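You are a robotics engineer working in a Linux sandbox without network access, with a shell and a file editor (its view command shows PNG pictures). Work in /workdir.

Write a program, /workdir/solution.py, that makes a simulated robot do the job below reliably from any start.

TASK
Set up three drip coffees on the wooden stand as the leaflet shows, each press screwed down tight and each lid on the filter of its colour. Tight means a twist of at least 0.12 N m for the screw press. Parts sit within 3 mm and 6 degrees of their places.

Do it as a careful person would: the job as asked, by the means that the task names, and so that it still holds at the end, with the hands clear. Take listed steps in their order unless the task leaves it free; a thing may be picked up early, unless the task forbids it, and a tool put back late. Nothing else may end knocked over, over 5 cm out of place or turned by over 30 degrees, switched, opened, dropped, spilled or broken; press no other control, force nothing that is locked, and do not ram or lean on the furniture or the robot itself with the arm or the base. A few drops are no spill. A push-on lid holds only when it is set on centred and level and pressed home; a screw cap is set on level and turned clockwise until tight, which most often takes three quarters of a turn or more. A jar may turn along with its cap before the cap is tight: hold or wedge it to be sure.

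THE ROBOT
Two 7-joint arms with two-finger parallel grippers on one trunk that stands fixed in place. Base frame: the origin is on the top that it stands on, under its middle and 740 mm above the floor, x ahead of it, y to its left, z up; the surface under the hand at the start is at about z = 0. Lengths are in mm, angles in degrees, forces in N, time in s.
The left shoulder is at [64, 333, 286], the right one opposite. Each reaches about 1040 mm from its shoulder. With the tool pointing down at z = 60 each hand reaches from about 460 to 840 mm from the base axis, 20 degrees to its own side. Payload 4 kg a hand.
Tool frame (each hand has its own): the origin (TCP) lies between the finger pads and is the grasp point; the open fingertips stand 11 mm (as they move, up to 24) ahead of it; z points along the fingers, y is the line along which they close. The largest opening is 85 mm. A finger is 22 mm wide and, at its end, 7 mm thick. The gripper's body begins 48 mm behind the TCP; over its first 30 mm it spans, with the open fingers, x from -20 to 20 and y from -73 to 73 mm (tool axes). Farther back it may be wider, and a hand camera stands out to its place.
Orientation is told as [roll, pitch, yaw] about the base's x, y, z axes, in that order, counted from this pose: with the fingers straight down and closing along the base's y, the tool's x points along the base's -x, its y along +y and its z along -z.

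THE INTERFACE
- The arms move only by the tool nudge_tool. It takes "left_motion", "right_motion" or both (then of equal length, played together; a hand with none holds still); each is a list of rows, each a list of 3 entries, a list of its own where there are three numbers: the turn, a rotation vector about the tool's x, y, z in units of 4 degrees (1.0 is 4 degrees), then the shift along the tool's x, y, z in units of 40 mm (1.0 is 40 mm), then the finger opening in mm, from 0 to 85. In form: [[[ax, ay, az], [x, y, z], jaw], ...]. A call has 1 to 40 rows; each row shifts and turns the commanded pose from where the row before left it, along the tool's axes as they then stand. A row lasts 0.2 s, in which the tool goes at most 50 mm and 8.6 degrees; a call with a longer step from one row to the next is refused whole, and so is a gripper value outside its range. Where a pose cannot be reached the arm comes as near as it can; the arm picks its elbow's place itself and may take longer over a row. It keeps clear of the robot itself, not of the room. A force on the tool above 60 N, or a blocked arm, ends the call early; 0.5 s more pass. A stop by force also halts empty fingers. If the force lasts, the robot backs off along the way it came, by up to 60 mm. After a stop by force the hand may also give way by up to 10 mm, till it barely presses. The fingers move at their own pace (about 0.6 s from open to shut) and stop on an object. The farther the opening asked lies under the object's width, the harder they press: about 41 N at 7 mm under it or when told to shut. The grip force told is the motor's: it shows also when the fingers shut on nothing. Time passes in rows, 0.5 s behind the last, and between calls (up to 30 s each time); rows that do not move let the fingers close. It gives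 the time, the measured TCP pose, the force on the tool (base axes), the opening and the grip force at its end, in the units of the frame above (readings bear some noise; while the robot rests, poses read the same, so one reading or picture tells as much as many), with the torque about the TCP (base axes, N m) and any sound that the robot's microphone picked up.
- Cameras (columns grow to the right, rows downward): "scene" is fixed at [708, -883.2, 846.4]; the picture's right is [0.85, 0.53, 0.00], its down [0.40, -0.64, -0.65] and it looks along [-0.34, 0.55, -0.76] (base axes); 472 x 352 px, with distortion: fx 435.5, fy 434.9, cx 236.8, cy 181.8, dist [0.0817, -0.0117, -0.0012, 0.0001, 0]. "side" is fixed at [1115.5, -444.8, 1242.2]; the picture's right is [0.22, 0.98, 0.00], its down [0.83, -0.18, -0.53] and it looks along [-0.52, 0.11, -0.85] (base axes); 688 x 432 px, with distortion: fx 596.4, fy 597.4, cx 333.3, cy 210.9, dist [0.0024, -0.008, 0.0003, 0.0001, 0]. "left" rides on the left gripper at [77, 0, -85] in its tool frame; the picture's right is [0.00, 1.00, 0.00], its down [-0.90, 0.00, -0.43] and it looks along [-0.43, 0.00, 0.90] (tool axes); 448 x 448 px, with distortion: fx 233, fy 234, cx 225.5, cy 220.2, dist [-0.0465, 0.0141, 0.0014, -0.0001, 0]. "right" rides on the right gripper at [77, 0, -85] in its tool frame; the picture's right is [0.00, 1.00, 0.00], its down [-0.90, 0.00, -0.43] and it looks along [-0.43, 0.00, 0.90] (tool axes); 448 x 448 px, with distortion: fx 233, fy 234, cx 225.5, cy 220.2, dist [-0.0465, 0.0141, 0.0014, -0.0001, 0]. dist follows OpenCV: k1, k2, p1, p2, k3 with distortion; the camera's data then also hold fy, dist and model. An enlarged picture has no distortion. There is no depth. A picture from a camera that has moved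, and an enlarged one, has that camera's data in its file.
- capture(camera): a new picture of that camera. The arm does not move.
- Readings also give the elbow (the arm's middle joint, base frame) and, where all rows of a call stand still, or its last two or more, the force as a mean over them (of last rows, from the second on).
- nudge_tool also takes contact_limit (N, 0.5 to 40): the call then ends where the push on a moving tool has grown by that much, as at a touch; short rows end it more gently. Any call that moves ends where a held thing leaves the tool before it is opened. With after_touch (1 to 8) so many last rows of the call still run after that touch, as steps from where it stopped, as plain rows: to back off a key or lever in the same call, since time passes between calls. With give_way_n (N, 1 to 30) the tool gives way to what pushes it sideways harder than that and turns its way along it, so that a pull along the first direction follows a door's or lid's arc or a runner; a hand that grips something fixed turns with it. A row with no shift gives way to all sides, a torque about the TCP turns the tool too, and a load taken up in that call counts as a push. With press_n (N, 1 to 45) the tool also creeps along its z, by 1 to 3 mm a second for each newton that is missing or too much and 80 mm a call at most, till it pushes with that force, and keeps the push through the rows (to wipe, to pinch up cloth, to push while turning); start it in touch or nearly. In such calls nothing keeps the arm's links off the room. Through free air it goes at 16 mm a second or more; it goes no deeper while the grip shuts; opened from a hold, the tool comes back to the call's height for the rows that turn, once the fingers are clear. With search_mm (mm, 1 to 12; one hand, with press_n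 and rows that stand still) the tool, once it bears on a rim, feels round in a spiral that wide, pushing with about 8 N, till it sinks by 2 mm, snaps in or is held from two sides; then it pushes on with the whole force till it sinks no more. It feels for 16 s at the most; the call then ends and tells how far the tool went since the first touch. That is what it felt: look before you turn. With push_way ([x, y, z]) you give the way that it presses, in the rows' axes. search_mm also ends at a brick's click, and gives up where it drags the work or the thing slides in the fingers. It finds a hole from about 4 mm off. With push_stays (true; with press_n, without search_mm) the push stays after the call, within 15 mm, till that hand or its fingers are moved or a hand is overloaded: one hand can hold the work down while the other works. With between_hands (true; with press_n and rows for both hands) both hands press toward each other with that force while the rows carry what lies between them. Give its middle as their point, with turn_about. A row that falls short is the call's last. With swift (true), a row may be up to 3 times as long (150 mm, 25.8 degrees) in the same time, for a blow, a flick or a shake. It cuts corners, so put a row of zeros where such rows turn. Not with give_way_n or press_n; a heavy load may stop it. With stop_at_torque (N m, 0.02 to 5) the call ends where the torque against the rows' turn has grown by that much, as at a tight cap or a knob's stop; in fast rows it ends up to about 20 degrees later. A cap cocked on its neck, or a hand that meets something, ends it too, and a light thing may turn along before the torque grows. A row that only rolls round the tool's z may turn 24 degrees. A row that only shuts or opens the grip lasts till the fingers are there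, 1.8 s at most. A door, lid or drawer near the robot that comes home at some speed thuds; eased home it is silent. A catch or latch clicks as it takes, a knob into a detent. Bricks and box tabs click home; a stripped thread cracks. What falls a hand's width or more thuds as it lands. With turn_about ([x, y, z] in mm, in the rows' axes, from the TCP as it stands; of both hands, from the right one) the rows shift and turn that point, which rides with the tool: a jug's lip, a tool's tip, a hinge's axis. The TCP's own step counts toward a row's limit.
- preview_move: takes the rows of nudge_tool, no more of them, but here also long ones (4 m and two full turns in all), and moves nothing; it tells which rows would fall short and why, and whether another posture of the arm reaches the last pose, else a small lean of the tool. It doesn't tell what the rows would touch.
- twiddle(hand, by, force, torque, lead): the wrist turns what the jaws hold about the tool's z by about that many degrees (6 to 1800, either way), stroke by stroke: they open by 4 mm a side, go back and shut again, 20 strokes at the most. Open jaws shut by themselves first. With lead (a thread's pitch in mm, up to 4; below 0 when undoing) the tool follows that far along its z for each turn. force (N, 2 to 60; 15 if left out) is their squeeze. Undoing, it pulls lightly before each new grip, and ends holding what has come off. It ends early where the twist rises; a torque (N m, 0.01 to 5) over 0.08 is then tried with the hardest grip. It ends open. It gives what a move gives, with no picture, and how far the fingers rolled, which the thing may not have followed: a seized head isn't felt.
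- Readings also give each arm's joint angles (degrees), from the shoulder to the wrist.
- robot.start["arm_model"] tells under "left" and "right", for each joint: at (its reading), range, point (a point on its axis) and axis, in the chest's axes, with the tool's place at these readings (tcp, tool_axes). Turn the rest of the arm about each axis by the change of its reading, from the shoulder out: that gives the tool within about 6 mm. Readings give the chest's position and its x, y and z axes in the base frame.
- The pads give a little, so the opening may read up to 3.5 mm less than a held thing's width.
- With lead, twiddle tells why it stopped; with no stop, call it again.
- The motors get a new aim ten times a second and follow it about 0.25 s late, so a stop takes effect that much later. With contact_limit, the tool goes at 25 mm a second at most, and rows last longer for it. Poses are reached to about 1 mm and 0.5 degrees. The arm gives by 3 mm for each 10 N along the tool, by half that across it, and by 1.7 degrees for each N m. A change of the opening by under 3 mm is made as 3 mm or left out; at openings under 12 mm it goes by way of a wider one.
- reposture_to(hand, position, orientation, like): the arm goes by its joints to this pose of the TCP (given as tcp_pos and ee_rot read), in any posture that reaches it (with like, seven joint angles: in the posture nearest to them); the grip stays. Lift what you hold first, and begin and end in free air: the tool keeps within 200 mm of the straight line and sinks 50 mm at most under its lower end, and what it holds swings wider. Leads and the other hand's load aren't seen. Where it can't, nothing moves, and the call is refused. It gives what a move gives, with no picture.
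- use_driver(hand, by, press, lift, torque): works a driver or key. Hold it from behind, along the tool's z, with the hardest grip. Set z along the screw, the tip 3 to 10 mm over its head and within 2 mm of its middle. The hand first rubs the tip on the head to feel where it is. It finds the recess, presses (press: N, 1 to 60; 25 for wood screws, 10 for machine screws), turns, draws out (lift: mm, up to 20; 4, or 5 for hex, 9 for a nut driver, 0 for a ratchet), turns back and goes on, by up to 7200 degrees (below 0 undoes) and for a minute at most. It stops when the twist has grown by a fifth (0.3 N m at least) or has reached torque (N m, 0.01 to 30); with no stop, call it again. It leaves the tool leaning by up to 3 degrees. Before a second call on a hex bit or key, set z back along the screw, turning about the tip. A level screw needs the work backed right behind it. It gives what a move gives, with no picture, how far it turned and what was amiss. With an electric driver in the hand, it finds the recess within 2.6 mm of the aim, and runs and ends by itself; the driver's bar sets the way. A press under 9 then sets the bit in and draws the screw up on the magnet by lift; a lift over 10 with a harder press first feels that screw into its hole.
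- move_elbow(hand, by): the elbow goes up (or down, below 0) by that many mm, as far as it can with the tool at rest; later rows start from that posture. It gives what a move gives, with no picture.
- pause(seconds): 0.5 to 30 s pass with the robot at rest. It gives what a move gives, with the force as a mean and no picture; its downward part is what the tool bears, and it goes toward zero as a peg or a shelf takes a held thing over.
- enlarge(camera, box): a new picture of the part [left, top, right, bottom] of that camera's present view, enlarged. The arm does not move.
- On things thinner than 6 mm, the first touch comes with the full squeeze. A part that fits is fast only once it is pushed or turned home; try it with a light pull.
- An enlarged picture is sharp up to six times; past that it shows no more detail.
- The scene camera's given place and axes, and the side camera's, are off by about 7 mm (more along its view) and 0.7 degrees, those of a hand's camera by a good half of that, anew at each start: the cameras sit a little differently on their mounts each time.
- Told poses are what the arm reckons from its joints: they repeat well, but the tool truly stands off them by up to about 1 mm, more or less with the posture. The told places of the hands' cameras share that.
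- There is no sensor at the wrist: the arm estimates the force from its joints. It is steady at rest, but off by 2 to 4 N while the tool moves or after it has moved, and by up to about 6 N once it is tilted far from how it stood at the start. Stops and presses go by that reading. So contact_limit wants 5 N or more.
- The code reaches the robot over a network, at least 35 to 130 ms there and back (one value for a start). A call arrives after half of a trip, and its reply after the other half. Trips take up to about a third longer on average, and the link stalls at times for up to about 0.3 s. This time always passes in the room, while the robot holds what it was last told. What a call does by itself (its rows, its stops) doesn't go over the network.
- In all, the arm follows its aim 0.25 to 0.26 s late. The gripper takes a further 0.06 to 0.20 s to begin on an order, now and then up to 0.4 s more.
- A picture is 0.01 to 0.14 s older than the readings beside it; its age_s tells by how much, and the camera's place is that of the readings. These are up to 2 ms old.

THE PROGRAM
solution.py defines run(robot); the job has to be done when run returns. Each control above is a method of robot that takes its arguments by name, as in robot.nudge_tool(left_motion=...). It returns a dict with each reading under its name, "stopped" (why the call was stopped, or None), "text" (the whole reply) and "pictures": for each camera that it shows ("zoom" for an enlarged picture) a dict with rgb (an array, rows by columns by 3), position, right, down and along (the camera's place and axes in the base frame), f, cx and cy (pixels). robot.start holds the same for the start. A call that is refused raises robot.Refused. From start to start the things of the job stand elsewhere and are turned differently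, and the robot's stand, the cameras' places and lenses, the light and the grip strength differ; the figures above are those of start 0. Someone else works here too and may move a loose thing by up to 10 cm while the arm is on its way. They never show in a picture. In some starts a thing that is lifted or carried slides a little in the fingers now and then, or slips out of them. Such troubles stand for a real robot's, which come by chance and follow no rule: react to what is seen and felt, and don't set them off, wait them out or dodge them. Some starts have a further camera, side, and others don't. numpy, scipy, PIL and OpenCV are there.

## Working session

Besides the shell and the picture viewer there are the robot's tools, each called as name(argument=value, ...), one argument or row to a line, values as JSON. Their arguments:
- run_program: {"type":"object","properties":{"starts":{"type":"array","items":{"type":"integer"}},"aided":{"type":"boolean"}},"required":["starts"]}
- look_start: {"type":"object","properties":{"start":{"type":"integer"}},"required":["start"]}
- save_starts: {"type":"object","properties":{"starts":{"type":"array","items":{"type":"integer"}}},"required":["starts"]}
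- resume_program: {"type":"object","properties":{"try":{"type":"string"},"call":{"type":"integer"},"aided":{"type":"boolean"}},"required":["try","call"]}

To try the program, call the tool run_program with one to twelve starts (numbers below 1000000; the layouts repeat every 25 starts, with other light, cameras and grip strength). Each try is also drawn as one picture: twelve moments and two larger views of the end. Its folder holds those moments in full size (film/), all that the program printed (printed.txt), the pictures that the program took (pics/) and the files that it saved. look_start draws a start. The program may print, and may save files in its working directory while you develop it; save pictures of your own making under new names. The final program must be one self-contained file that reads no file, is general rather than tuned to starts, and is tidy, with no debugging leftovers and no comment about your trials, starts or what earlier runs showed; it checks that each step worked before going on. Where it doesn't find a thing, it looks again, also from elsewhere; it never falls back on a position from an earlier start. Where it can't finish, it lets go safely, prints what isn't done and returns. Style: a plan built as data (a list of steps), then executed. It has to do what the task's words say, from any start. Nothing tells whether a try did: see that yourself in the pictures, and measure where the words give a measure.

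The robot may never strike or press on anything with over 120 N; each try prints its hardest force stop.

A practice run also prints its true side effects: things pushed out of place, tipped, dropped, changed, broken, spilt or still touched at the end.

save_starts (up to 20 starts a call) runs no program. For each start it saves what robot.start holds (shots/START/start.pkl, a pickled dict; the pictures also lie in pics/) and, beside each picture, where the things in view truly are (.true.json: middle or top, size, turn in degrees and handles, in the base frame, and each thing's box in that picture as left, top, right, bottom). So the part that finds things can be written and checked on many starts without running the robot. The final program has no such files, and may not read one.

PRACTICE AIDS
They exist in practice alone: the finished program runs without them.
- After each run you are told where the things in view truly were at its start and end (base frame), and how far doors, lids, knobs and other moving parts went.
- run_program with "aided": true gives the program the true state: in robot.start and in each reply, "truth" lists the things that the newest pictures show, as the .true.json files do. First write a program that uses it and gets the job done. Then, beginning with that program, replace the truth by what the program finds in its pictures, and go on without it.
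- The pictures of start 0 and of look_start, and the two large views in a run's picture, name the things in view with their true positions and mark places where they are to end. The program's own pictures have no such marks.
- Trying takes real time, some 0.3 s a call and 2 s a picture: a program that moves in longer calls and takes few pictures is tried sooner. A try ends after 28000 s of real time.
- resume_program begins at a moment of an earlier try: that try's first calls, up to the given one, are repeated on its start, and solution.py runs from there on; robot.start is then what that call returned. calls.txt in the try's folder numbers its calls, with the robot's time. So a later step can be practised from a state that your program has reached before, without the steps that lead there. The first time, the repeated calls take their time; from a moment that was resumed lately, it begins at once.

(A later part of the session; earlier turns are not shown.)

```bash
cd /workdir && sed -n 420,831p src/p4_job.py
```

```text
        return max(((ease, yaw) for ease, yaw in eases if ease is not None), default=None)

    def tried_before(self, arm, grasp):
        """The cost of a grasp that is like earlier ones which came to nothing."""
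        return sum(8 + 20 * (norm(turn_between(old, grasp)) < 40) for hand, old in self.grasps
                   if hand is arm and apart(old, grasp) < 20)

    def choose(self, things, slot):
        """The best hand, part and grasp for a place on the stand."""
        options = []
        for pitch in PITCHES:
            for arm, grip in itertools.product(self.arms.values(), GRIPS[things[0].kind]):
                hold = grip.hold(pitch)
                delivery = self.best_delivery(arm, Load(things[0], grip, hold, 0), slot)
                for thing, turn in itertools.product(things if delivery else (), grip.turns):
                    load = Load(thing, grip, hold, turn)
                    ease = self.ease(arm, load.grasp, load, self.room.around(thing), HOVER)
                    if ease is not None:
                        cost = 1.5 * abs(pitch) + 8 * (arm.name == "left") + 15 * GRIPS[thing.kind].index(grip)
                        cost += self.tried_before(arm, load.grasp) - 99 * thing.astray_on_stand
                        options.append((ease + delivery[0] - cost, arm, load))
            if options and max(option[0] for option in options) > 30 - 1.5 * abs(pitch):
                break
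        if not options:
            raise Trouble(f"no hand gets at the {things[0]}")
        _, arm, load = max(options, key=lambda option: option[0])
        self.grasps.append((arm, load.grasp))
        return arm, load

    def take(self, arm, load):
        """Looks at a part from ever closer, grips it and lifts it."""
        thing = load.thing
        arm.jaw = OPEN
        self.visit(arm, [arm.raised(load.grasp, rise) for rise in (120, 170, 80)])
        self.look_round(arm, arm.look())
        for reach, opening in ((12, OPEN), (4, load.grip.opening)):
            pose = same_way(self.measure(arm, thing, reach)[1], thing.pose)
            thing.pose = level(pose, thing.pose[2, 3]) if tilt_of(pose) < 3 else pose
            if thing not in self.room.things or self.ease(arm, load.grasp, load, self.room.around(thing), HOVER) is None:
                raise Trouble(f"the {thing} needs another grasp")
            arm.jaw = opening
            self.travel(arm, shifted(load.grasp, HOVER * UP))
        self.lift(arm, load)

    def lift(self, arm, load):
        """Sinks to a grasp from above it, grips the part and lifts it."""
        thing = load.thing
        if arm.feel(load.grasp, 5):
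            raise Missing(f"the fingers met something on their way to the {thing}", thing)
        if abs(arm.set_jaw(load.grip.shut) - load.grip.width) > 3:
            arm.set_jaw(load.grip.opening)
            raise Missing(f"the fingers did not get the {thing}", thing)
        self.room.things.remove(thing)
        self.vacated += [] if thing.astray_on_stand else [thing.body[0][:3, 3] * [1, 1, 0]]
        arm.load = load
        arm.move(shifted(arm.aim, HOVER * UP))

    def choose_turn(self, thing):
        """The best hand and grasp for a fallen part, and the pose to set it down in."""
        grip, here, options = SIDE_GRIPS[thing.kind], thing.body[0][:3, 3], []
        for arm, turn, pitch in itertools.product(self.arms.values(), grip.turns, range(30, 101, 10)):
            load = Load(thing, grip, grip.hold(pitch if turn else -pitch), turn)
            taking = self.ease(arm, load.grasp, load, [thing], HOVER)
            places = () if taking is None else (here, *self.vacated[-3:])
            for place, yaw, tilt in itertools.product(places, range(0, 360, 30), grip.tilts):
                pose = frame(place + 28 * np.sin(np.radians(tilt)) * UP, yaw, tilt) @ frame(yaw=turn)
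                setting = self.ease(arm, shifted(pose @ load.hold, 12 * UP), load, [thing], HOVER)
                if setting is not None and self.room.clearance(np.array([[*place + 70 * UP, 60]]), [thing]) > 5:
                    cost = tilt / 5 + norm(place - here) / 30 + self.tried_before(arm, load.grasp)
                    options.append((taking + setting - cost, arm, load, pose))
        if not options:
            raise Trouble(f"no hand can stand the {thing} up")
        _, arm, load, pose = max(options, key=lambda option: option[0])
        self.grasps.append((arm, load.grasp))
        return arm, load, pose

    def stand_up(self, thing):
        """Takes a fallen part across its axis, turns it in the air and sets it on its foot."""
        arm, load, pose = self.choose_turn(thing)
        arm.jaw = load.grip.opening
        self.visit(arm, [shifted(load.grasp, (HOVER + 20) * UP)])
        self.lift(arm, load)
        self.travel(arm, shifted(pose @ load.hold, 30 * UP))
        arm.feel(shifted(pose @ load.hold, -8 * UP), 3)
        thing.pose = level(pose, 0)
        self.let_go(arm)

    def measure_load(self, arm):
        """Looks at how the part sits in the fingers; gives its pose."""
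        load, kind = arm.load, arm.load.thing.kind
        pose = arm.pose @ inv(load.hold)
        pose = find_held(arm.zoom(hull(pose, *load.thing.body[1:], 10)), kind, pose, load.turn)
        if pose is None:
            raise Trouble(f"the {load.thing} does not show in the fingers")
        load.hold = inv(pose) @ arm.pose
        return pose

    def measure_seat(self, arm, slot, yaw):
        """Looks past the held part at what it is to go on."""
        load, kind = arm.load, arm.load.thing.kind
        seat = self.seat_of(kind, slot)
        mouth = seat[:3, 3] + (SEATS[kind].depth + load.hold[2, 3]) * UP
        self.visit(arm, (tool_pose(mouth + rise * UP, yaw + turn) @ frame((-88, 0, 0))
                         for turn in (0, 30, -30, 60, -60, 90, -90)[load.troubles:] for rise in (25, 60, 100)))
        below = self.stacks[slot].get(SEATS[kind].below)
        if below:
            below.pose = level(self.measure(arm, below, 5)[1], below.pose[2, 3])
            return self.seat_of(kind, slot)
        hollow = level(seat, 0)
        view = arm.zoom(hull(hollow, HOLLOW_RADIUS, STAND_TOP, 12))
        hiders = [*self.room.bodies(), (arm.pose @ inv(load.hold), *load.thing.body[1:])]
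        edges = visible_edges(view, ring(HOLLOW_RADIUS, STAND_TOP), hollow, hiders)
        rough = best_match(view, edges, grid_of_poses(hollow, span(6, 0.5), span(6, 0.5)), 0.5)
        hollow, agreement = fit_edges(view, edges, rough, RESTING)
        if agreement < 0.4:
            raise Missing("the hollow is not where it was", None)
        return level(hollow, SEATS[kind].height)

    def let_go(self, arm):
        """Opens the fingers and lifts the hand clear."""
        load, arm.load = arm.load, None
        self.room.things.append(load.thing)
        arm.set_jaw(load.grip.opening)
        arm.move(shifted(arm.aim, HOVER * UP))
        arm.set_jaw(OPEN)

    def deliver(self, arm, slot):
        load, thing = arm.load, arm.load.thing
        delivery = self.best_delivery(arm, load, slot)
        if delivery is None:
            raise Trouble(f"the {thing} cannot be brought to its place")
        seat = frame(self.measure_seat(arm, slot, delivery[1])[:3, 3], delivery[1])
        depth = SEATS[thing.kind].depth
        self.travel(arm, shifted(seat @ load.hold, (depth + 25) * UP))
        self.measure_load(arm)
        arm.settle(shifted(seat @ load.hold, (depth + 6) * UP))
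        arm.feel(shifted(seat @ load.hold, -2 * UP), 2)
        lowest = seat[2, 3] + 1.8
        if (arm.pose @ inv(load.hold))[2, 3] > lowest and self.measure_load(arm)[2, 3] > lowest:
            raise Trouble(f"the {thing} caught on its way in")
        thing.pose = level(arm.pose @ inv(load.hold), seat[2, 3])
        self.let_go(arm)
        self.check_seated(arm, thing, seat)
        thing.placed = True
        self.stacks[slot][thing.kind] = thing
        self.grasps.clear()

    def check_seated(self, arm, thing, seat):
        """Looks at a part that has been set down, from up to three sides."""
        for twist in (70, -70, None):
            pose = find_seated(arm.zoom(hull(*thing.body, 10)), thing.kind, thing.pose)
            if pose is not None and abs(pose[2, 3] - seat[2, 3]) < 2.0 and tilt_of(pose) < 3.5:
                thing.pose = level(pose, seat[2, 3])
                return
            if twist:
                self.hover_over(arm, seat[:3, 3] + (KINDS[thing.kind].height + 80) * UP, twist)
        if pose is None:
            raise Missing(f"the {thing} is not where it was set down", thing)
        thing.pose = pose
        raise Trouble(f"the {thing} does not sit right")

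    def measure_press(self, view, pose):
        pose = find_press(view, pose, 8)
        if pose is None:
            raise Trouble("the press does not show in its filter")
        return pose

    def set_in_place(self, kind, slot):
        """Brings a part to its place on the stand."""
        arm = next((arm for arm in self.arms.values() if arm.load), None)
        if arm is None:
            things = self.room.loose(kind, "" if kind in PALE_KINDS else self.colours[slot])
            if not things:
                raise Trouble(f"no loose {kind} is to be seen")
            for thing in (thing for thing in things if thing.fallen):
                self.stand_up(thing)
            arm, load = self.choose(things, slot)
            self.take(arm, load)
        self.deliver(arm, slot)

    def screw_down(self, slot):
        """Screws a press down, makes sure of its twist, and leaves the filter's ears along the stand."""
        press, cup = self.stacks[slot]["press"], self.stacks[slot]["filter"]
        top = cup.pose[:3, 3] + 80 * UP
        arm = max(self.arms.values(), key=lambda arm: 10 * (arm.name == "right") + min(
            25, *(self.gap(arm, arm.over(top, twist), self.room.around(cup), 20) for twist in range(-90, 91, 30))))
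        self.look_into(arm, cup, press)
        driver = Driver(arm, press, cup)
        self.travel(arm, shifted(driver.grasp(), HOVER * UP))
        try:
            driver.run_down()
            driver.tighten()
            driver.align(yaw_of(self.room.stand))
        finally:
            driver.let_go()
        self.look_into(arm, cup, press)
        if press.pose[2, 3] > SEATS["press"].height - THREAD_LENGTH + 2:
            raise Trouble("the press is not down")
        if abs(wrap(yaw_of(cup.pose) - yaw_of(self.room.stand), 180)) > 4:
            raise Trouble("the filter's ears are not in line")

    def look_into(self, arm, cup, press):
        """Measures a filter and the press in it from above."""
        arm.jaw = OPEN
        self.hover_over(arm, cup.pose[:3, 3] + 140 * UP)
        view, pose = self.measure(arm, cup, 5)
        cup.pose = level(pose, cup.pose[2, 3])
        press.pose = self.measure_press(view, level(pose, press.pose[2, 3]))

    def clear_hands(self):
        for arm in self.arms.values():
            self.park(arm)

    # after trouble

    def recover(self, trouble):
        """Gets the hands up and clear, and brings what is known up to date."""
        places = []
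        for arm in self.arms.values():
            lost = arm.load and abs(arm.set_jaw(arm.jaw) - arm.load.grip.width) > 4
            if lost:
                arm.set_jaw(arm.load.grip.opening)
                arm.load = None
                places.append(arm.pose[:3, 3])
            if lost or self.gap_now(arm, arm.pose) < 15:
                arm.move(arm.raised(arm.pose, 60))
            if arm.load:
                arm.load.troubles += 1
                if arm.load.troubles > 2 or arm.load.thing.fallen:
                    self.put_back()
        if isinstance(trouble, Missing):
            thing = trouble.args[1]
            if thing is None or thing.placed:
                self.measure_stand()
            else:
                self.room.things = [known for known in self.room.things if known is not thing]
                places.append(thing.pose[:3, 3])
        if self.colours and self.missing() and not any(arm.load for arm in self.arms.values()):
            self.search(*places)

    def put_back(self):
        """Sets down what a hand still holds where it came from."""
        for arm in self.arms.values():
            if arm.load:
                self.travel(arm, shifted(arm.load.grasp, HOVER * UP))
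                arm.feel(shifted(arm.load.grasp, -2 * UP), 3)
                self.let_go(arm)


class Driver:
    """Turns a press by its tab, stroke by stroke.

    The push on the press holds the filter down on its glass. At the thread's end the filter
    slides round with the press, so the push sets the twist and the thread cannot strip.
    """
    GRIP = GRIPS["press"][0]

    def __init__(self, arm, press, cup):
        self.arm, self.press, self.cup = arm, press, cup
        self.last_yaw = yaw_of(arm.over(cup.pose[:3, 3], -90) @ FINGERS_DOWN)
        self.push, self.gripped, self.idle = 0.0, False, []

    def stroke_left(self):
        """How far the tab can be turned till the stroke's end."""
        return (yaw_of(self.press.pose) - self.last_yaw - 5) % 180 + 5

    def grasp(self):
        place = (*self.cup.pose[:2, 3], max(self.press.pose[2, 3], SEATS["press"].height - THREAD_LENGTH))
        return frame(place, self.last_yaw + self.stroke_left()) @ self.GRIP.hold(0)

    def take_hold(self):
        arm, grasp = self.arm, self.grasp()
        above = shifted(grasp, 20 * UP)
        swing = wrap(yaw_of(grasp @ FINGERS_DOWN) - self.last_yaw - 90) - wrap(yaw_of(arm.aim @ FINGERS_DOWN) - self.last_yaw - 90)
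        arm.jaw = self.GRIP.opening
        turned = arm.aim @ frame(yaw=-swing)
        rows = [[[0, 0, -swing / 36], [0, 0, 0], arm.jaw]] * 9 if abs(swing) > 5 else []
        arm.aim = turned if rows else arm.aim
        if arm.play(rows + arm.rows([above]), above) or arm.feel(grasp, 5):
            raise Trouble("the fingers met something on their way to the tab")
        self.gripped = True
        if abs(arm.set_jaw(0) - self.GRIP.width) > 2.5:
            raise Trouble("the fingers did not get the tab")

    def let_go(self):
        if not self.gripped:
            return
        arm = self.arm
        self.ramp(min(self.push, LIGHT_PUSH))
        slack = [[0, 0, 0], [0, 0, -GIVE * self.push / 40], 0]
        self.push, self.gripped, arm.jaw = 0.0, False, self.GRIP.opening
        arm.aim, above = arm.pose, shifted(arm.pose, 20 * UP)
        arm.play([slack, STILL + [arm.jaw]] + arm.rows([above]), above)

    def bear(self, angle, push):
        """Turns clockwise under a push and steers back to the filter's axis; gives the twist felt."""
        arm, count = self.arm, int(abs(angle) / 12) + 1
        aside = apply(inv(arm.pose), self.cup.pose[:3, 3]) * [1, 1, 0]
        rows = [[[0, 0, 0], list(aside / 40), 0]] + [STILL + [0]] * (3 if push != self.push else 0)
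        self.push = push
        stopped = arm.play(rows + [[[0, 0, angle / count / 4], [0, 0, 0], 0]] * count, arm.pose, press_n=push)
        self.press.pose = arm.pose @ inv(self.GRIP.hold(0))
        if stopped:
            raise Trouble(f"the turn was stopped: {stopped}")
        return arm.reading("wrist_torque")[2]

    def ramp(self, push):
        """Changes the push bit by bit, since the arm sways with it."""
        for step in np.linspace(self.push, push, int(np.ceil(abs(push - self.push) / 9)) + 1)[1:]:
            self.bear(0, float(step))

    def turn(self, angle, push):
        """Turns by any angle, taking new holds as needed; gives the twist felt at the end."""
        while True:
            room = wrap(yaw_of(self.arm.pose @ FINGERS_DOWN) - self.last_yaw - 90) + 90
            if not self.gripped or room < min(angle, 5):
                self.let_go()
                self.take_hold()
                continue
            if abs(push - self.push) > LIGHT_PUSH:
                self.ramp(push)
            part = min(angle, room + 2)
            twist, angle = self.bear(part, push), angle - part
            if angle <= 0:
                return twist

    def ears(self):
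        """The direction of the filter's ears."""
        poses = grid_of_poses(self.cup.pose, span(5, 1), span(5, 1))
        pose = find_part(self.arm.zoom(hull(*self.cup.body, 6)), "filter", poses, STANDING)
        if pose is None:
            raise Trouble("the filter does not show round the fingers")
        return yaw_of(pose)

    def run_down(self):
        """Turns under a light push till the filter turns along."""
        left = self.press.pose[2, 3] - SEATS["press"].height + THREAD_LENGTH
        self.turn(10, LIGHT_PUSH)
        self.idle += [self.turn(90, LIGHT_PUSH) for _ in range(int(4 * THREAD_TURNS * left / THREAD_LENGTH))]
        after = self.ears()
        for _ in range(16):
            self.turn(90, LIGHT_PUSH)
            before, after = after, self.ears()
            if abs(wrap(before - after, 180)) > 45:
                return
        raise Trouble("the press does not take its thread")

    def tighten(self):
        """Turns on under a firm push; one reading of the twist is too rough, so many are averaged."""
        idle = np.mean(self.idle + [0.0] * 5)
        for push in (FIRM_PUSH, HARDEST_PUSH, HARDEST_PUSH):
            self.turn(30, push)
            twist = np.mean([self.turn(7, push) for _ in range(16)]) - idle
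            if twist > TIGHT + 0.04:
                return
        if twist < TIGHT:
            raise Trouble(f"the press takes a twist of only {twist:.2f} N m")

    def align(self, yaw):
        """Turns press and filter on together till the ears point this way."""
        self.ramp(5.0)
        self.bear(0, 5.0)
        for _ in range(5):
            off = (self.ears() - yaw + 2) % 180 - 2
            if off < 2:
                return
            self.turn(off - 6 * (off > 20), 5.0)
        raise Trouble("the filter's ears do not come into line")


# ------------------------------------------------------------------ the plan

SLOTS = range(len(HOLLOWS))
PLAN = (        # words, the coffee that it belongs to, action, its arguments
    [("look over the table", None, Job.survey, ())]
    + [(f"calibrate the {name} camera", None, Job.calibrate, (name,)) for name in ("left", "right")]
    + [("find the stand's front", None, Job.find_front, ())]
    + [(f"set {kind} {slot + 1} in place", slot, Job.set_in_place, (kind, slot))
       for kind in ("glass", "filter") for slot in SLOTS]
    + [step for slot in SLOTS for step in ((f"set press {slot + 1} in place", slot, Job.set_in_place, ("press", slot)),
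                                           (f"screw press {slot + 1} tight", slot, Job.screw_down, (slot,)))]
    + [(f"set lid {slot + 1} in place", slot, Job.set_in_place, ("lid", slot)) for slot in SLOTS])
TRIES = 10


def attempt(robot, action, *arguments):
    """Runs an action; gives the trouble that ended it, or None."""
    try:
        action(*arguments)
    except (Trouble, robot.Refused) as trouble:
        return trouble
    return None


def run(robot):
    job, undone, spoilt = Job(robot), [], set()
    for words, slot, action, arguments in PLAN:
        if spoilt & {None, slot}:
            undone.append(words)
            continue
        for _ in range(TRIES):
            trouble = attempt(robot, action, job, *arguments)
            if trouble is None:
                break
            print(f"{words}: {trouble.args[0]}")
            attempt(robot, job.recover, trouble)
        else:
            attempt(robot, job.put_back)
            undone.append(words)
            spoilt.add(slot)
    attempt(robot, job.clear_hands)
    print("Not done: " + "; ".join(undone) if undone else "All three coffees are set up.")
```

```bash
cd /workdir && sed -n 1,300p src/p2_see.py
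```

```text
# ------------------------------------------------------------------ the parts

def ring(radius, height, centre=(0.0, 0.0), count=60, first=0.0):
    """Points and tangents along a level circle."""
    a = np.radians(first + np.linspace(0, 360, count, endpoint=False))
    return np.c_[centre[0] + radius * np.cos(a), centre[1] + radius * np.sin(a), np.full(count, height),
                 -np.sin(a), np.cos(a), np.zeros(count)]


def stroke(a, b, count=20):
    """Points and tangents along a line, short of its ends."""
    way = np.subtract(b, a)
    return np.c_[a + np.linspace(0.12, 0.88, count)[:, None] * way, np.tile(unit(way), (count, 1))]


def outline(corners):
    return np.vstack([stroke(a, b) for a, b in zip(corners, corners[1:] + corners[:1])])


def rectangle(x, y, z):
    return [(-x, -y, z), (x, -y, z), (x, y, z), (-x, y, z)]


@dataclass(frozen=True)
class Kind:
    """A kind of part, measured from the middle of its foot."""
    radius: float
    height: float
    rings: tuple        # (radius, height) of its sharp round edges, the plainest first
    core: tuple         # (radius, height) of the body that hides edges behind it

    @property
    def edges(self):
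        return np.vstack([ring(*edge) for edge in self.rings])


KINDS = {
    "glass": Kind(33.0, 85.0, ((24.7, 23.4), (33.0, 84.5), (29.95, 84.5)), (0.0, 0.0)),
    "filter": Kind(44.5, 60.0, ((44.05, 8.3), (30.5, 59.5), (27.3, 59.5)), (31.3, 58.5)),
    "press": Kind(26.0, 46.0, ((26.0, 2.65),), (9.0, 46.0)),
    "lid": Kind(32.5, 34.0, ((32.5, 7.7), (27.0, 15.25), (7.9, 32.3)), (0.0, 0.0)),
}
PALE_KINDS, COLOURS = ("glass", "press"), ("red", "gold", "teal")
PRESS_HOLES = np.vstack([ring(10.0, 3.0, count=8), ring(16.25, 3.0, count=14, first=9.0), ring(22.5, 3.0, count=20)])[:, :3]
EAR_RADIUS, EAR_HEIGHT = 37.5, 48.0


@dataclass(frozen=True)
class Lie:
    """How a kind of part lies when it has fallen over, and which of its edges then show from above."""
    tilt: float
    middle: float       # height of its middle over the table
    rings: tuple
    arcs: tuple         # rings of which only the upper half shows
    sides: tuple        # (radius, height) at both ends of each straight piece of its outline

    @property
    def edges(self):
        return np.vstack([ring(*edge, count=40) for edge in self.rings]
                         + [ring(*edge, count=40)[11:30] for edge in self.arcs]
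                         + [stroke((0, side * a[0], a[1]), (0, side * b[0], b[1])) for a, b in self.sides for side in (-1, 1)])


LIES = {
    "glass": Lie(86.0, 30.0, ((32.0, 85.3),), ((25.0, 24.3), (23.6, 9.5), (25.8, 0.0)), (((26.0, 0), (33.1, 85)),)),
    "filter": Lie(105.0, 37.0, ((26.2, 0.3),), ((42.9, 6.1), (43.8, 9.2), (30.2, 60.4)), (((30.4, 12), (30.5, 45)),)),
    "press": Lie(112.0, 16.0, ((26.0, 0.0),), ((26.0, 3.0),), (((5.8, 10), (5.8, 30)),)),
    "lid": Lie(136.0, 18.0, ((32.8, 6.4), (26.6, 1.0), (23.3, -0.5)), (), ()),
}

STAND_HALF, STAND_TOP = (175.0, 53.0), 22.0
HOLLOWS, HOLLOW_RADIUS, HOLLOW_FLOOR = (-115.0, 0.0, 115.0), 30.1, 11.0
STAND_EDGES = np.vstack([outline(rectangle(*STAND_HALF, STAND_TOP))]
                        + [ring(HOLLOW_RADIUS, STAND_TOP, (x, 0.0)) for x in HOLLOWS])

LEAFLET_HALF, LEAFLET_RUN, LEAFLET_TOP, LEAFLET_DEPTH = 210.0, 152.0, 265.0, 195.0


def on_leaflet(across, up):
    """Points of the leaflet's face, across in -1..1 and up in 0..1, from the middle of its lower edge."""
    across, up = np.broadcast_arrays(across, up)
    return np.stack([across * LEAFLET_HALF, up * LEAFLET_RUN, up * LEAFLET_TOP], axis=-1)


@dataclass(eq=False)
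class Thing:
    kind: str
    colour: str
    pose: np.ndarray
    placed: bool = False

    def __str__(self):
        return f"{self.colour} {self.kind}".strip()

    @property
    def fallen(self):
        return tilt_of(self.pose) > 60

    @property
    def astray_on_stand(self):
        return self.pose[2, 3] > 5 and not self.placed and not self.fallen

    @property
    def body(self):
        """The upright cylinder round it."""
        radius, height = KINDS[self.kind].radius, KINDS[self.kind].height
        if self.fallen:
            return level(self.pose @ frame((0, 0, height / 2)), 0), np.hypot(radius, height / 2), 2 * radius
        return self.pose, radius, height


def hull(pose, radius, height, margin=0.0):
    """Points round a cylinder."""
    return apply(pose, np.vstack([ring(radius + margin, level, count=16)[:, :3] for level in (0, height)]))


# ------------------------------------------------------------------ pictures

def camera_pose(picture):
    pose = np.eye(4)
    pose[:3, :3] = Rotation.from_matrix(np.c_[picture["right"], picture["down"], picture["along"]]).as_matrix()
    pose[:3, 3] = picture["position"]
    return pose


def pinhole(lens, pose, points):
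    """Pixels of points for a camera at this pose; far outside the picture for those it cannot show."""
    local = (points - pose[:3, 3]) @ pose[:3, :3]
    depth = np.maximum(local[..., 2], 1e-3)
    x, y = np.clip(local[..., 0] / depth, -2, 2), np.clip(local[..., 1] / depth, -2, 2)
    k1, k2, p1, p2, _ = lens.get("dist", (0, 0, 0, 0, 0))
    rr = x * x + y * y
    bulge = 1 + k1 * rr + k2 * rr * rr
    x, y = x * bulge + 2 * p1 * x * y + p2 * (rr + 2 * x * x), y * bulge + 2 * p2 * x * y + p1 * (rr + 2 * y * y)
    return np.stack([lens["cx"] + lens["f"] * x, lens["cy"] + lens.get("fy", lens["f"]) * y], axis=-1)


def sample(image, pixels):
    """Values of an image at pixels of any shape."""
    flat = pixels.reshape(-1, 2).astype(np.float32)
    padded = np.resize(flat, (len(flat) // 1024 + 1, 1024, 2))
    values = cv2.remap(image, padded, None, cv2.INTER_LINEAR, borderMode=cv2.BORDER_REPLICATE)
    return values.reshape(-1, *image.shape[2:])[:len(flat)].reshape(pixels.shape[:-1] + image.shape[2:])


def colour_masks(rgb):
    """Which pixels look like which material; hues are taken relative to the green table."""
    shade = cv2.GaussianBlur(rgb.astype(np.float32), (0, 0), 0.6) + 2
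    red, blue = np.log(shade[..., 0] / shade[..., 1]), np.log(shade[..., 2] / shade[..., 1])
    green = (red < -0.08) & (red > -0.45) & (blue < -0.03) & (blue > -0.45) & (shade[..., 1] > 60)
    table = [np.median(c[green]) for c in (red, blue, shade[..., 1])] if green.mean() > 0.05 else (-0.14, -0.19, 170)
    red, blue, light = red - table[0], blue - table[1], shade.max(axis=2) / table[2]
    masks = {"table": (abs(red) < 0.075) & (abs(blue) < 0.15) & (light > 0.35),
             "red": (red > 0.7) & (blue > -0.3) & (light > 0.15),
             "gold": (red > 0.2) & (blue < -0.5) & (light > 0.25),
             "teal": (red < -0.35) & (light > 0.15),
             "wood": (red > 0.3) & (red < 0.8) & (blue > -0.45) & (blue < 0.1) & (light > 0.2),
             "black": (abs(red - 0.16) < 0.2) & (blue > -0.12) & (light < 0.6),
             "pale": (red > 0.075) & (red < 0.3) & (blue > -0.25) & (light > 0.5)}
    masks["print"] = masks["red"] | masks["gold"] | masks["teal"] | masks["wood"]
    return {name: mask.astype(np.float32) for name, mask in masks.items()}


class View:
    """A picture of a hand's camera, with the tool's pose, the camera's place on it and the fingers' opening."""

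    def __init__(self, picture, tool, mount, opening):
        self.lens, self.rgb = picture, np.ascontiguousarray(picture["rgb"])
        self.tool, self.pose, self.opening = tool, tool @ mount, opening
        lab = cv2.cvtColor(self.rgb, cv2.COLOR_RGB2LAB).astype(np.float32) * np.float32([1, 2, 2])
        self.lab = cv2.GaussianBlur(lab, (0, 0), 0.8)
        self.masks = colour_masks(self.rgb)

    def project(self, points):
        return pinhole(self.lens, self.pose, points)

    def scale(self, point):
        """Pixels to the mm at a point."""
        return self.lens["f"] / max((point - self.pose[:3, 3]) @ self.pose[:3, 2], 1.0)

    def shows(self, points):
        """Which points lie in the picture and not behind the gripper."""
        pixels = self.project(points)
        shown = np.all((pixels > 1) & (pixels < np.array(self.rgb.shape[1::-1]) - 2), axis=-1)
        eye, local = apply(inv(self.tool), self.pose[:3, 3]), apply(inv(self.tool), points)
        for face in (12.0, -12.0):
            share = np.minimum((eye[0] - face) / np.maximum(eye[0] - local[..., 0], 1e-3), 1.0)
            x, y, z = np.moveaxis(eye + (local - eye) * share[..., None], -1, 0)
            out, back = abs(y) - self.opening / 2, tip_ahead(self.opening) + 1.5 - z
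            finger = (back > 0) & (out > -1.5) & (out < 16 + 1.2 * np.maximum(back - 25, 0))
            shown &= ~((x < 13) & (finger | (z < -38)))
        return shown

    def look_up(self, mask, points):
        return sample(self.masks[mask], self.project(points))

    def edge_field(self, blur):
        """The direction of the edges as doubled angles, of length near 1 where there is one."""
        image = cv2.GaussianBlur(self.lab, (0, 0), blur)
        return doubled_angles(image, 1.5 / (1 + blur))


def doubled_angles(image, floor):
    gx, gy = cv2.Sobel(image, -1, 1, 0) / 8, cv2.Sobel(image, -1, 0, 1) / 8
    power = (gx * gx + gy * gy).sum(axis=2)
    field = np.dstack([(gx * gx - gy * gy).sum(axis=2), (2 * gx * gy).sum(axis=2)])
    return field / (power + floor * np.sqrt(power) + floor ** 2)[..., None]


def behind(view, points, pose, radius, height):
    """Which points an upright cylinder at this pose hides."""
    eye, local = apply(inv(pose), view.pose[:3, 3]), apply(inv(pose), points)
    levels = np.linspace(np.clip(local[:, 2] + 2, 0, None), height, 12)
    share = ((levels - local[:, 2]) / (eye[2] - local[:, 2]))[..., None]
    return (local[:, 2] < height) & (norm((local + share * (eye - local))[..., :2], axis=-1) < radius).any(axis=0)


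# ------------------------------------------------------------------ fitting edges

def edge_pixels(view, edges, poses):
    """Pixels and normals of a model's edges at one or many poses."""
    turn, place = np.swapaxes(poses[..., :3, :3], -1, -2), poses[..., None, :3, 3]
    pixels = view.project(edges[:, :3] @ turn + place)
    tangents = unit(view.project((edges[:, :3] + 0.3 * edges[:, 3:]) @ turn + place) - pixels)
    return pixels, tangents[..., ::-1] * [1, -1]


def best_match(view, edges, poses, blur):
    """Of many poses, the one whose edges run along those of the picture."""
    field, scores = view.edge_field(max(0.7, blur * view.scale(poses[0][:3, 3]))), []
    for some in np.array_split(poses, len(poses) // 2000 + 1):
        pixels, normals = edge_pixels(view, edges, some)
        found, nx, ny = sample(field, pixels), normals[..., 0], normals[..., 1]
        scores.append((found[..., 0] * (nx * nx - ny * ny) + found[..., 1] * 2 * nx * ny).mean(axis=1))
    return poses[np.concatenate(scores).argmax()]


def find_edges(view, edges, pose, window):
    """The model's points that have an edge of the picture near, with its pixels and normals."""
    pixels, normals = edge_pixels(view, edges, pose)
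    reach = max(2.0, window * view.scale(pose[:3, 3]))
    steps = np.arange(-np.ceil(2 * reach) - 1, np.ceil(2 * reach) + 2) / 2
    profile = sample(view.lab, pixels[:, None] + normals[:, None] * steps[:, None])
    slope = norm(profile[:, 2:] - profile[:, :-2], axis=2)
    peak, each = slope.argmax(axis=1), np.arange(len(edges))
    good = (peak > 0) & (peak < slope.shape[1] - 1) & (slope[each, peak] > 1.5)
    peak = np.clip(peak, 1, slope.shape[1] - 2)
    before, top, after = (slope[each, peak + k] for k in (-1, 0, 1))
    offset = steps[peak + 1] + 0.25 * (before - after) / np.minimum(before - 2 * top + after, -1e-6)
    return edges[good, :3], (pixels + normals * offset[:, None])[good], normals[good]


def misfit(view, camera, pose, found):
    """How far found edges lie off the model, in mm."""
    points, pixels, normals = found
    return ((pinhole(view.lens, camera, apply(pose, points)) - pixels) * normals).sum(axis=1) / view.scale(pose[:3, 3])


def fit_edges(view, edges, pose, slack, windows=(1.5, 0.9, 0.6)):
    """Fits a pose that may be off by about slack (shift, turn). Also gives the share of edges that agree."""
    move, grain = np.zeros(6), max(0.2, 0.5 / view.scale(pose[:3, 3]))
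    for window in windows:
        found = find_edges(view, edges, pose @ small_move(move), window)
        move = least_squares(
            lambda six: np.r_[misfit(view, view.pose, pose @ small_move(six), found), 0.3 * six / slack],
            move, loss="soft_l1" if window > 1 else "cauchy", f_scale=grain, x_scale=slack, max_nfev=15).x
    pose = pose @ small_move(move)
    return pose, np.sum(abs(misfit(view, view.pose, pose, found)) < 1.5 * grain) / max(len(edges), 1)


def grid_of_poses(pose, x=(0,), y=(0,), z=(0,), yaw=(0,), pitch=(0,), roll=(0,)):
    """The pose, shifted and turned along its own axes in all these ways."""
    values = np.array(list(itertools.product(x, y, z, yaw, pitch, roll)), float)
    moves = np.tile(np.eye(4), (len(values), 1, 1))
    moves[:, :3, :3] = Rotation.from_euler("ZYX", values[:, 3:], degrees=True).as_matrix()
    moves[:, :3, 3] = values[:, :3]
    return pose @ moves


def span(reach, step):
    return np.arange(-round(reach / step), round(reach / step) + 1) * step


def visible_edges(view, edges, pose, hiders=()):
    """The edges that neither the gripper nor one of the cylinders (pose, radius, height) hides."""
    points = apply(pose, edges[:, :3])
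    shown = view.shows(points)
    for hider in hiders:
        shown &= ~behind(view, points, *hider)
    return edges[shown]


# ------------------------------------------------------------------ finding things

WORK_AREA = (np.arange(-100.0, 950.0, 2.0), np.arange(-780.0, 420.0, 2.0))


def level_grid(xs, ys, height):
    x, y = np.meshgrid(xs, ys)
    return np.dstack([x, y, np.full(x.shape, height)])
```

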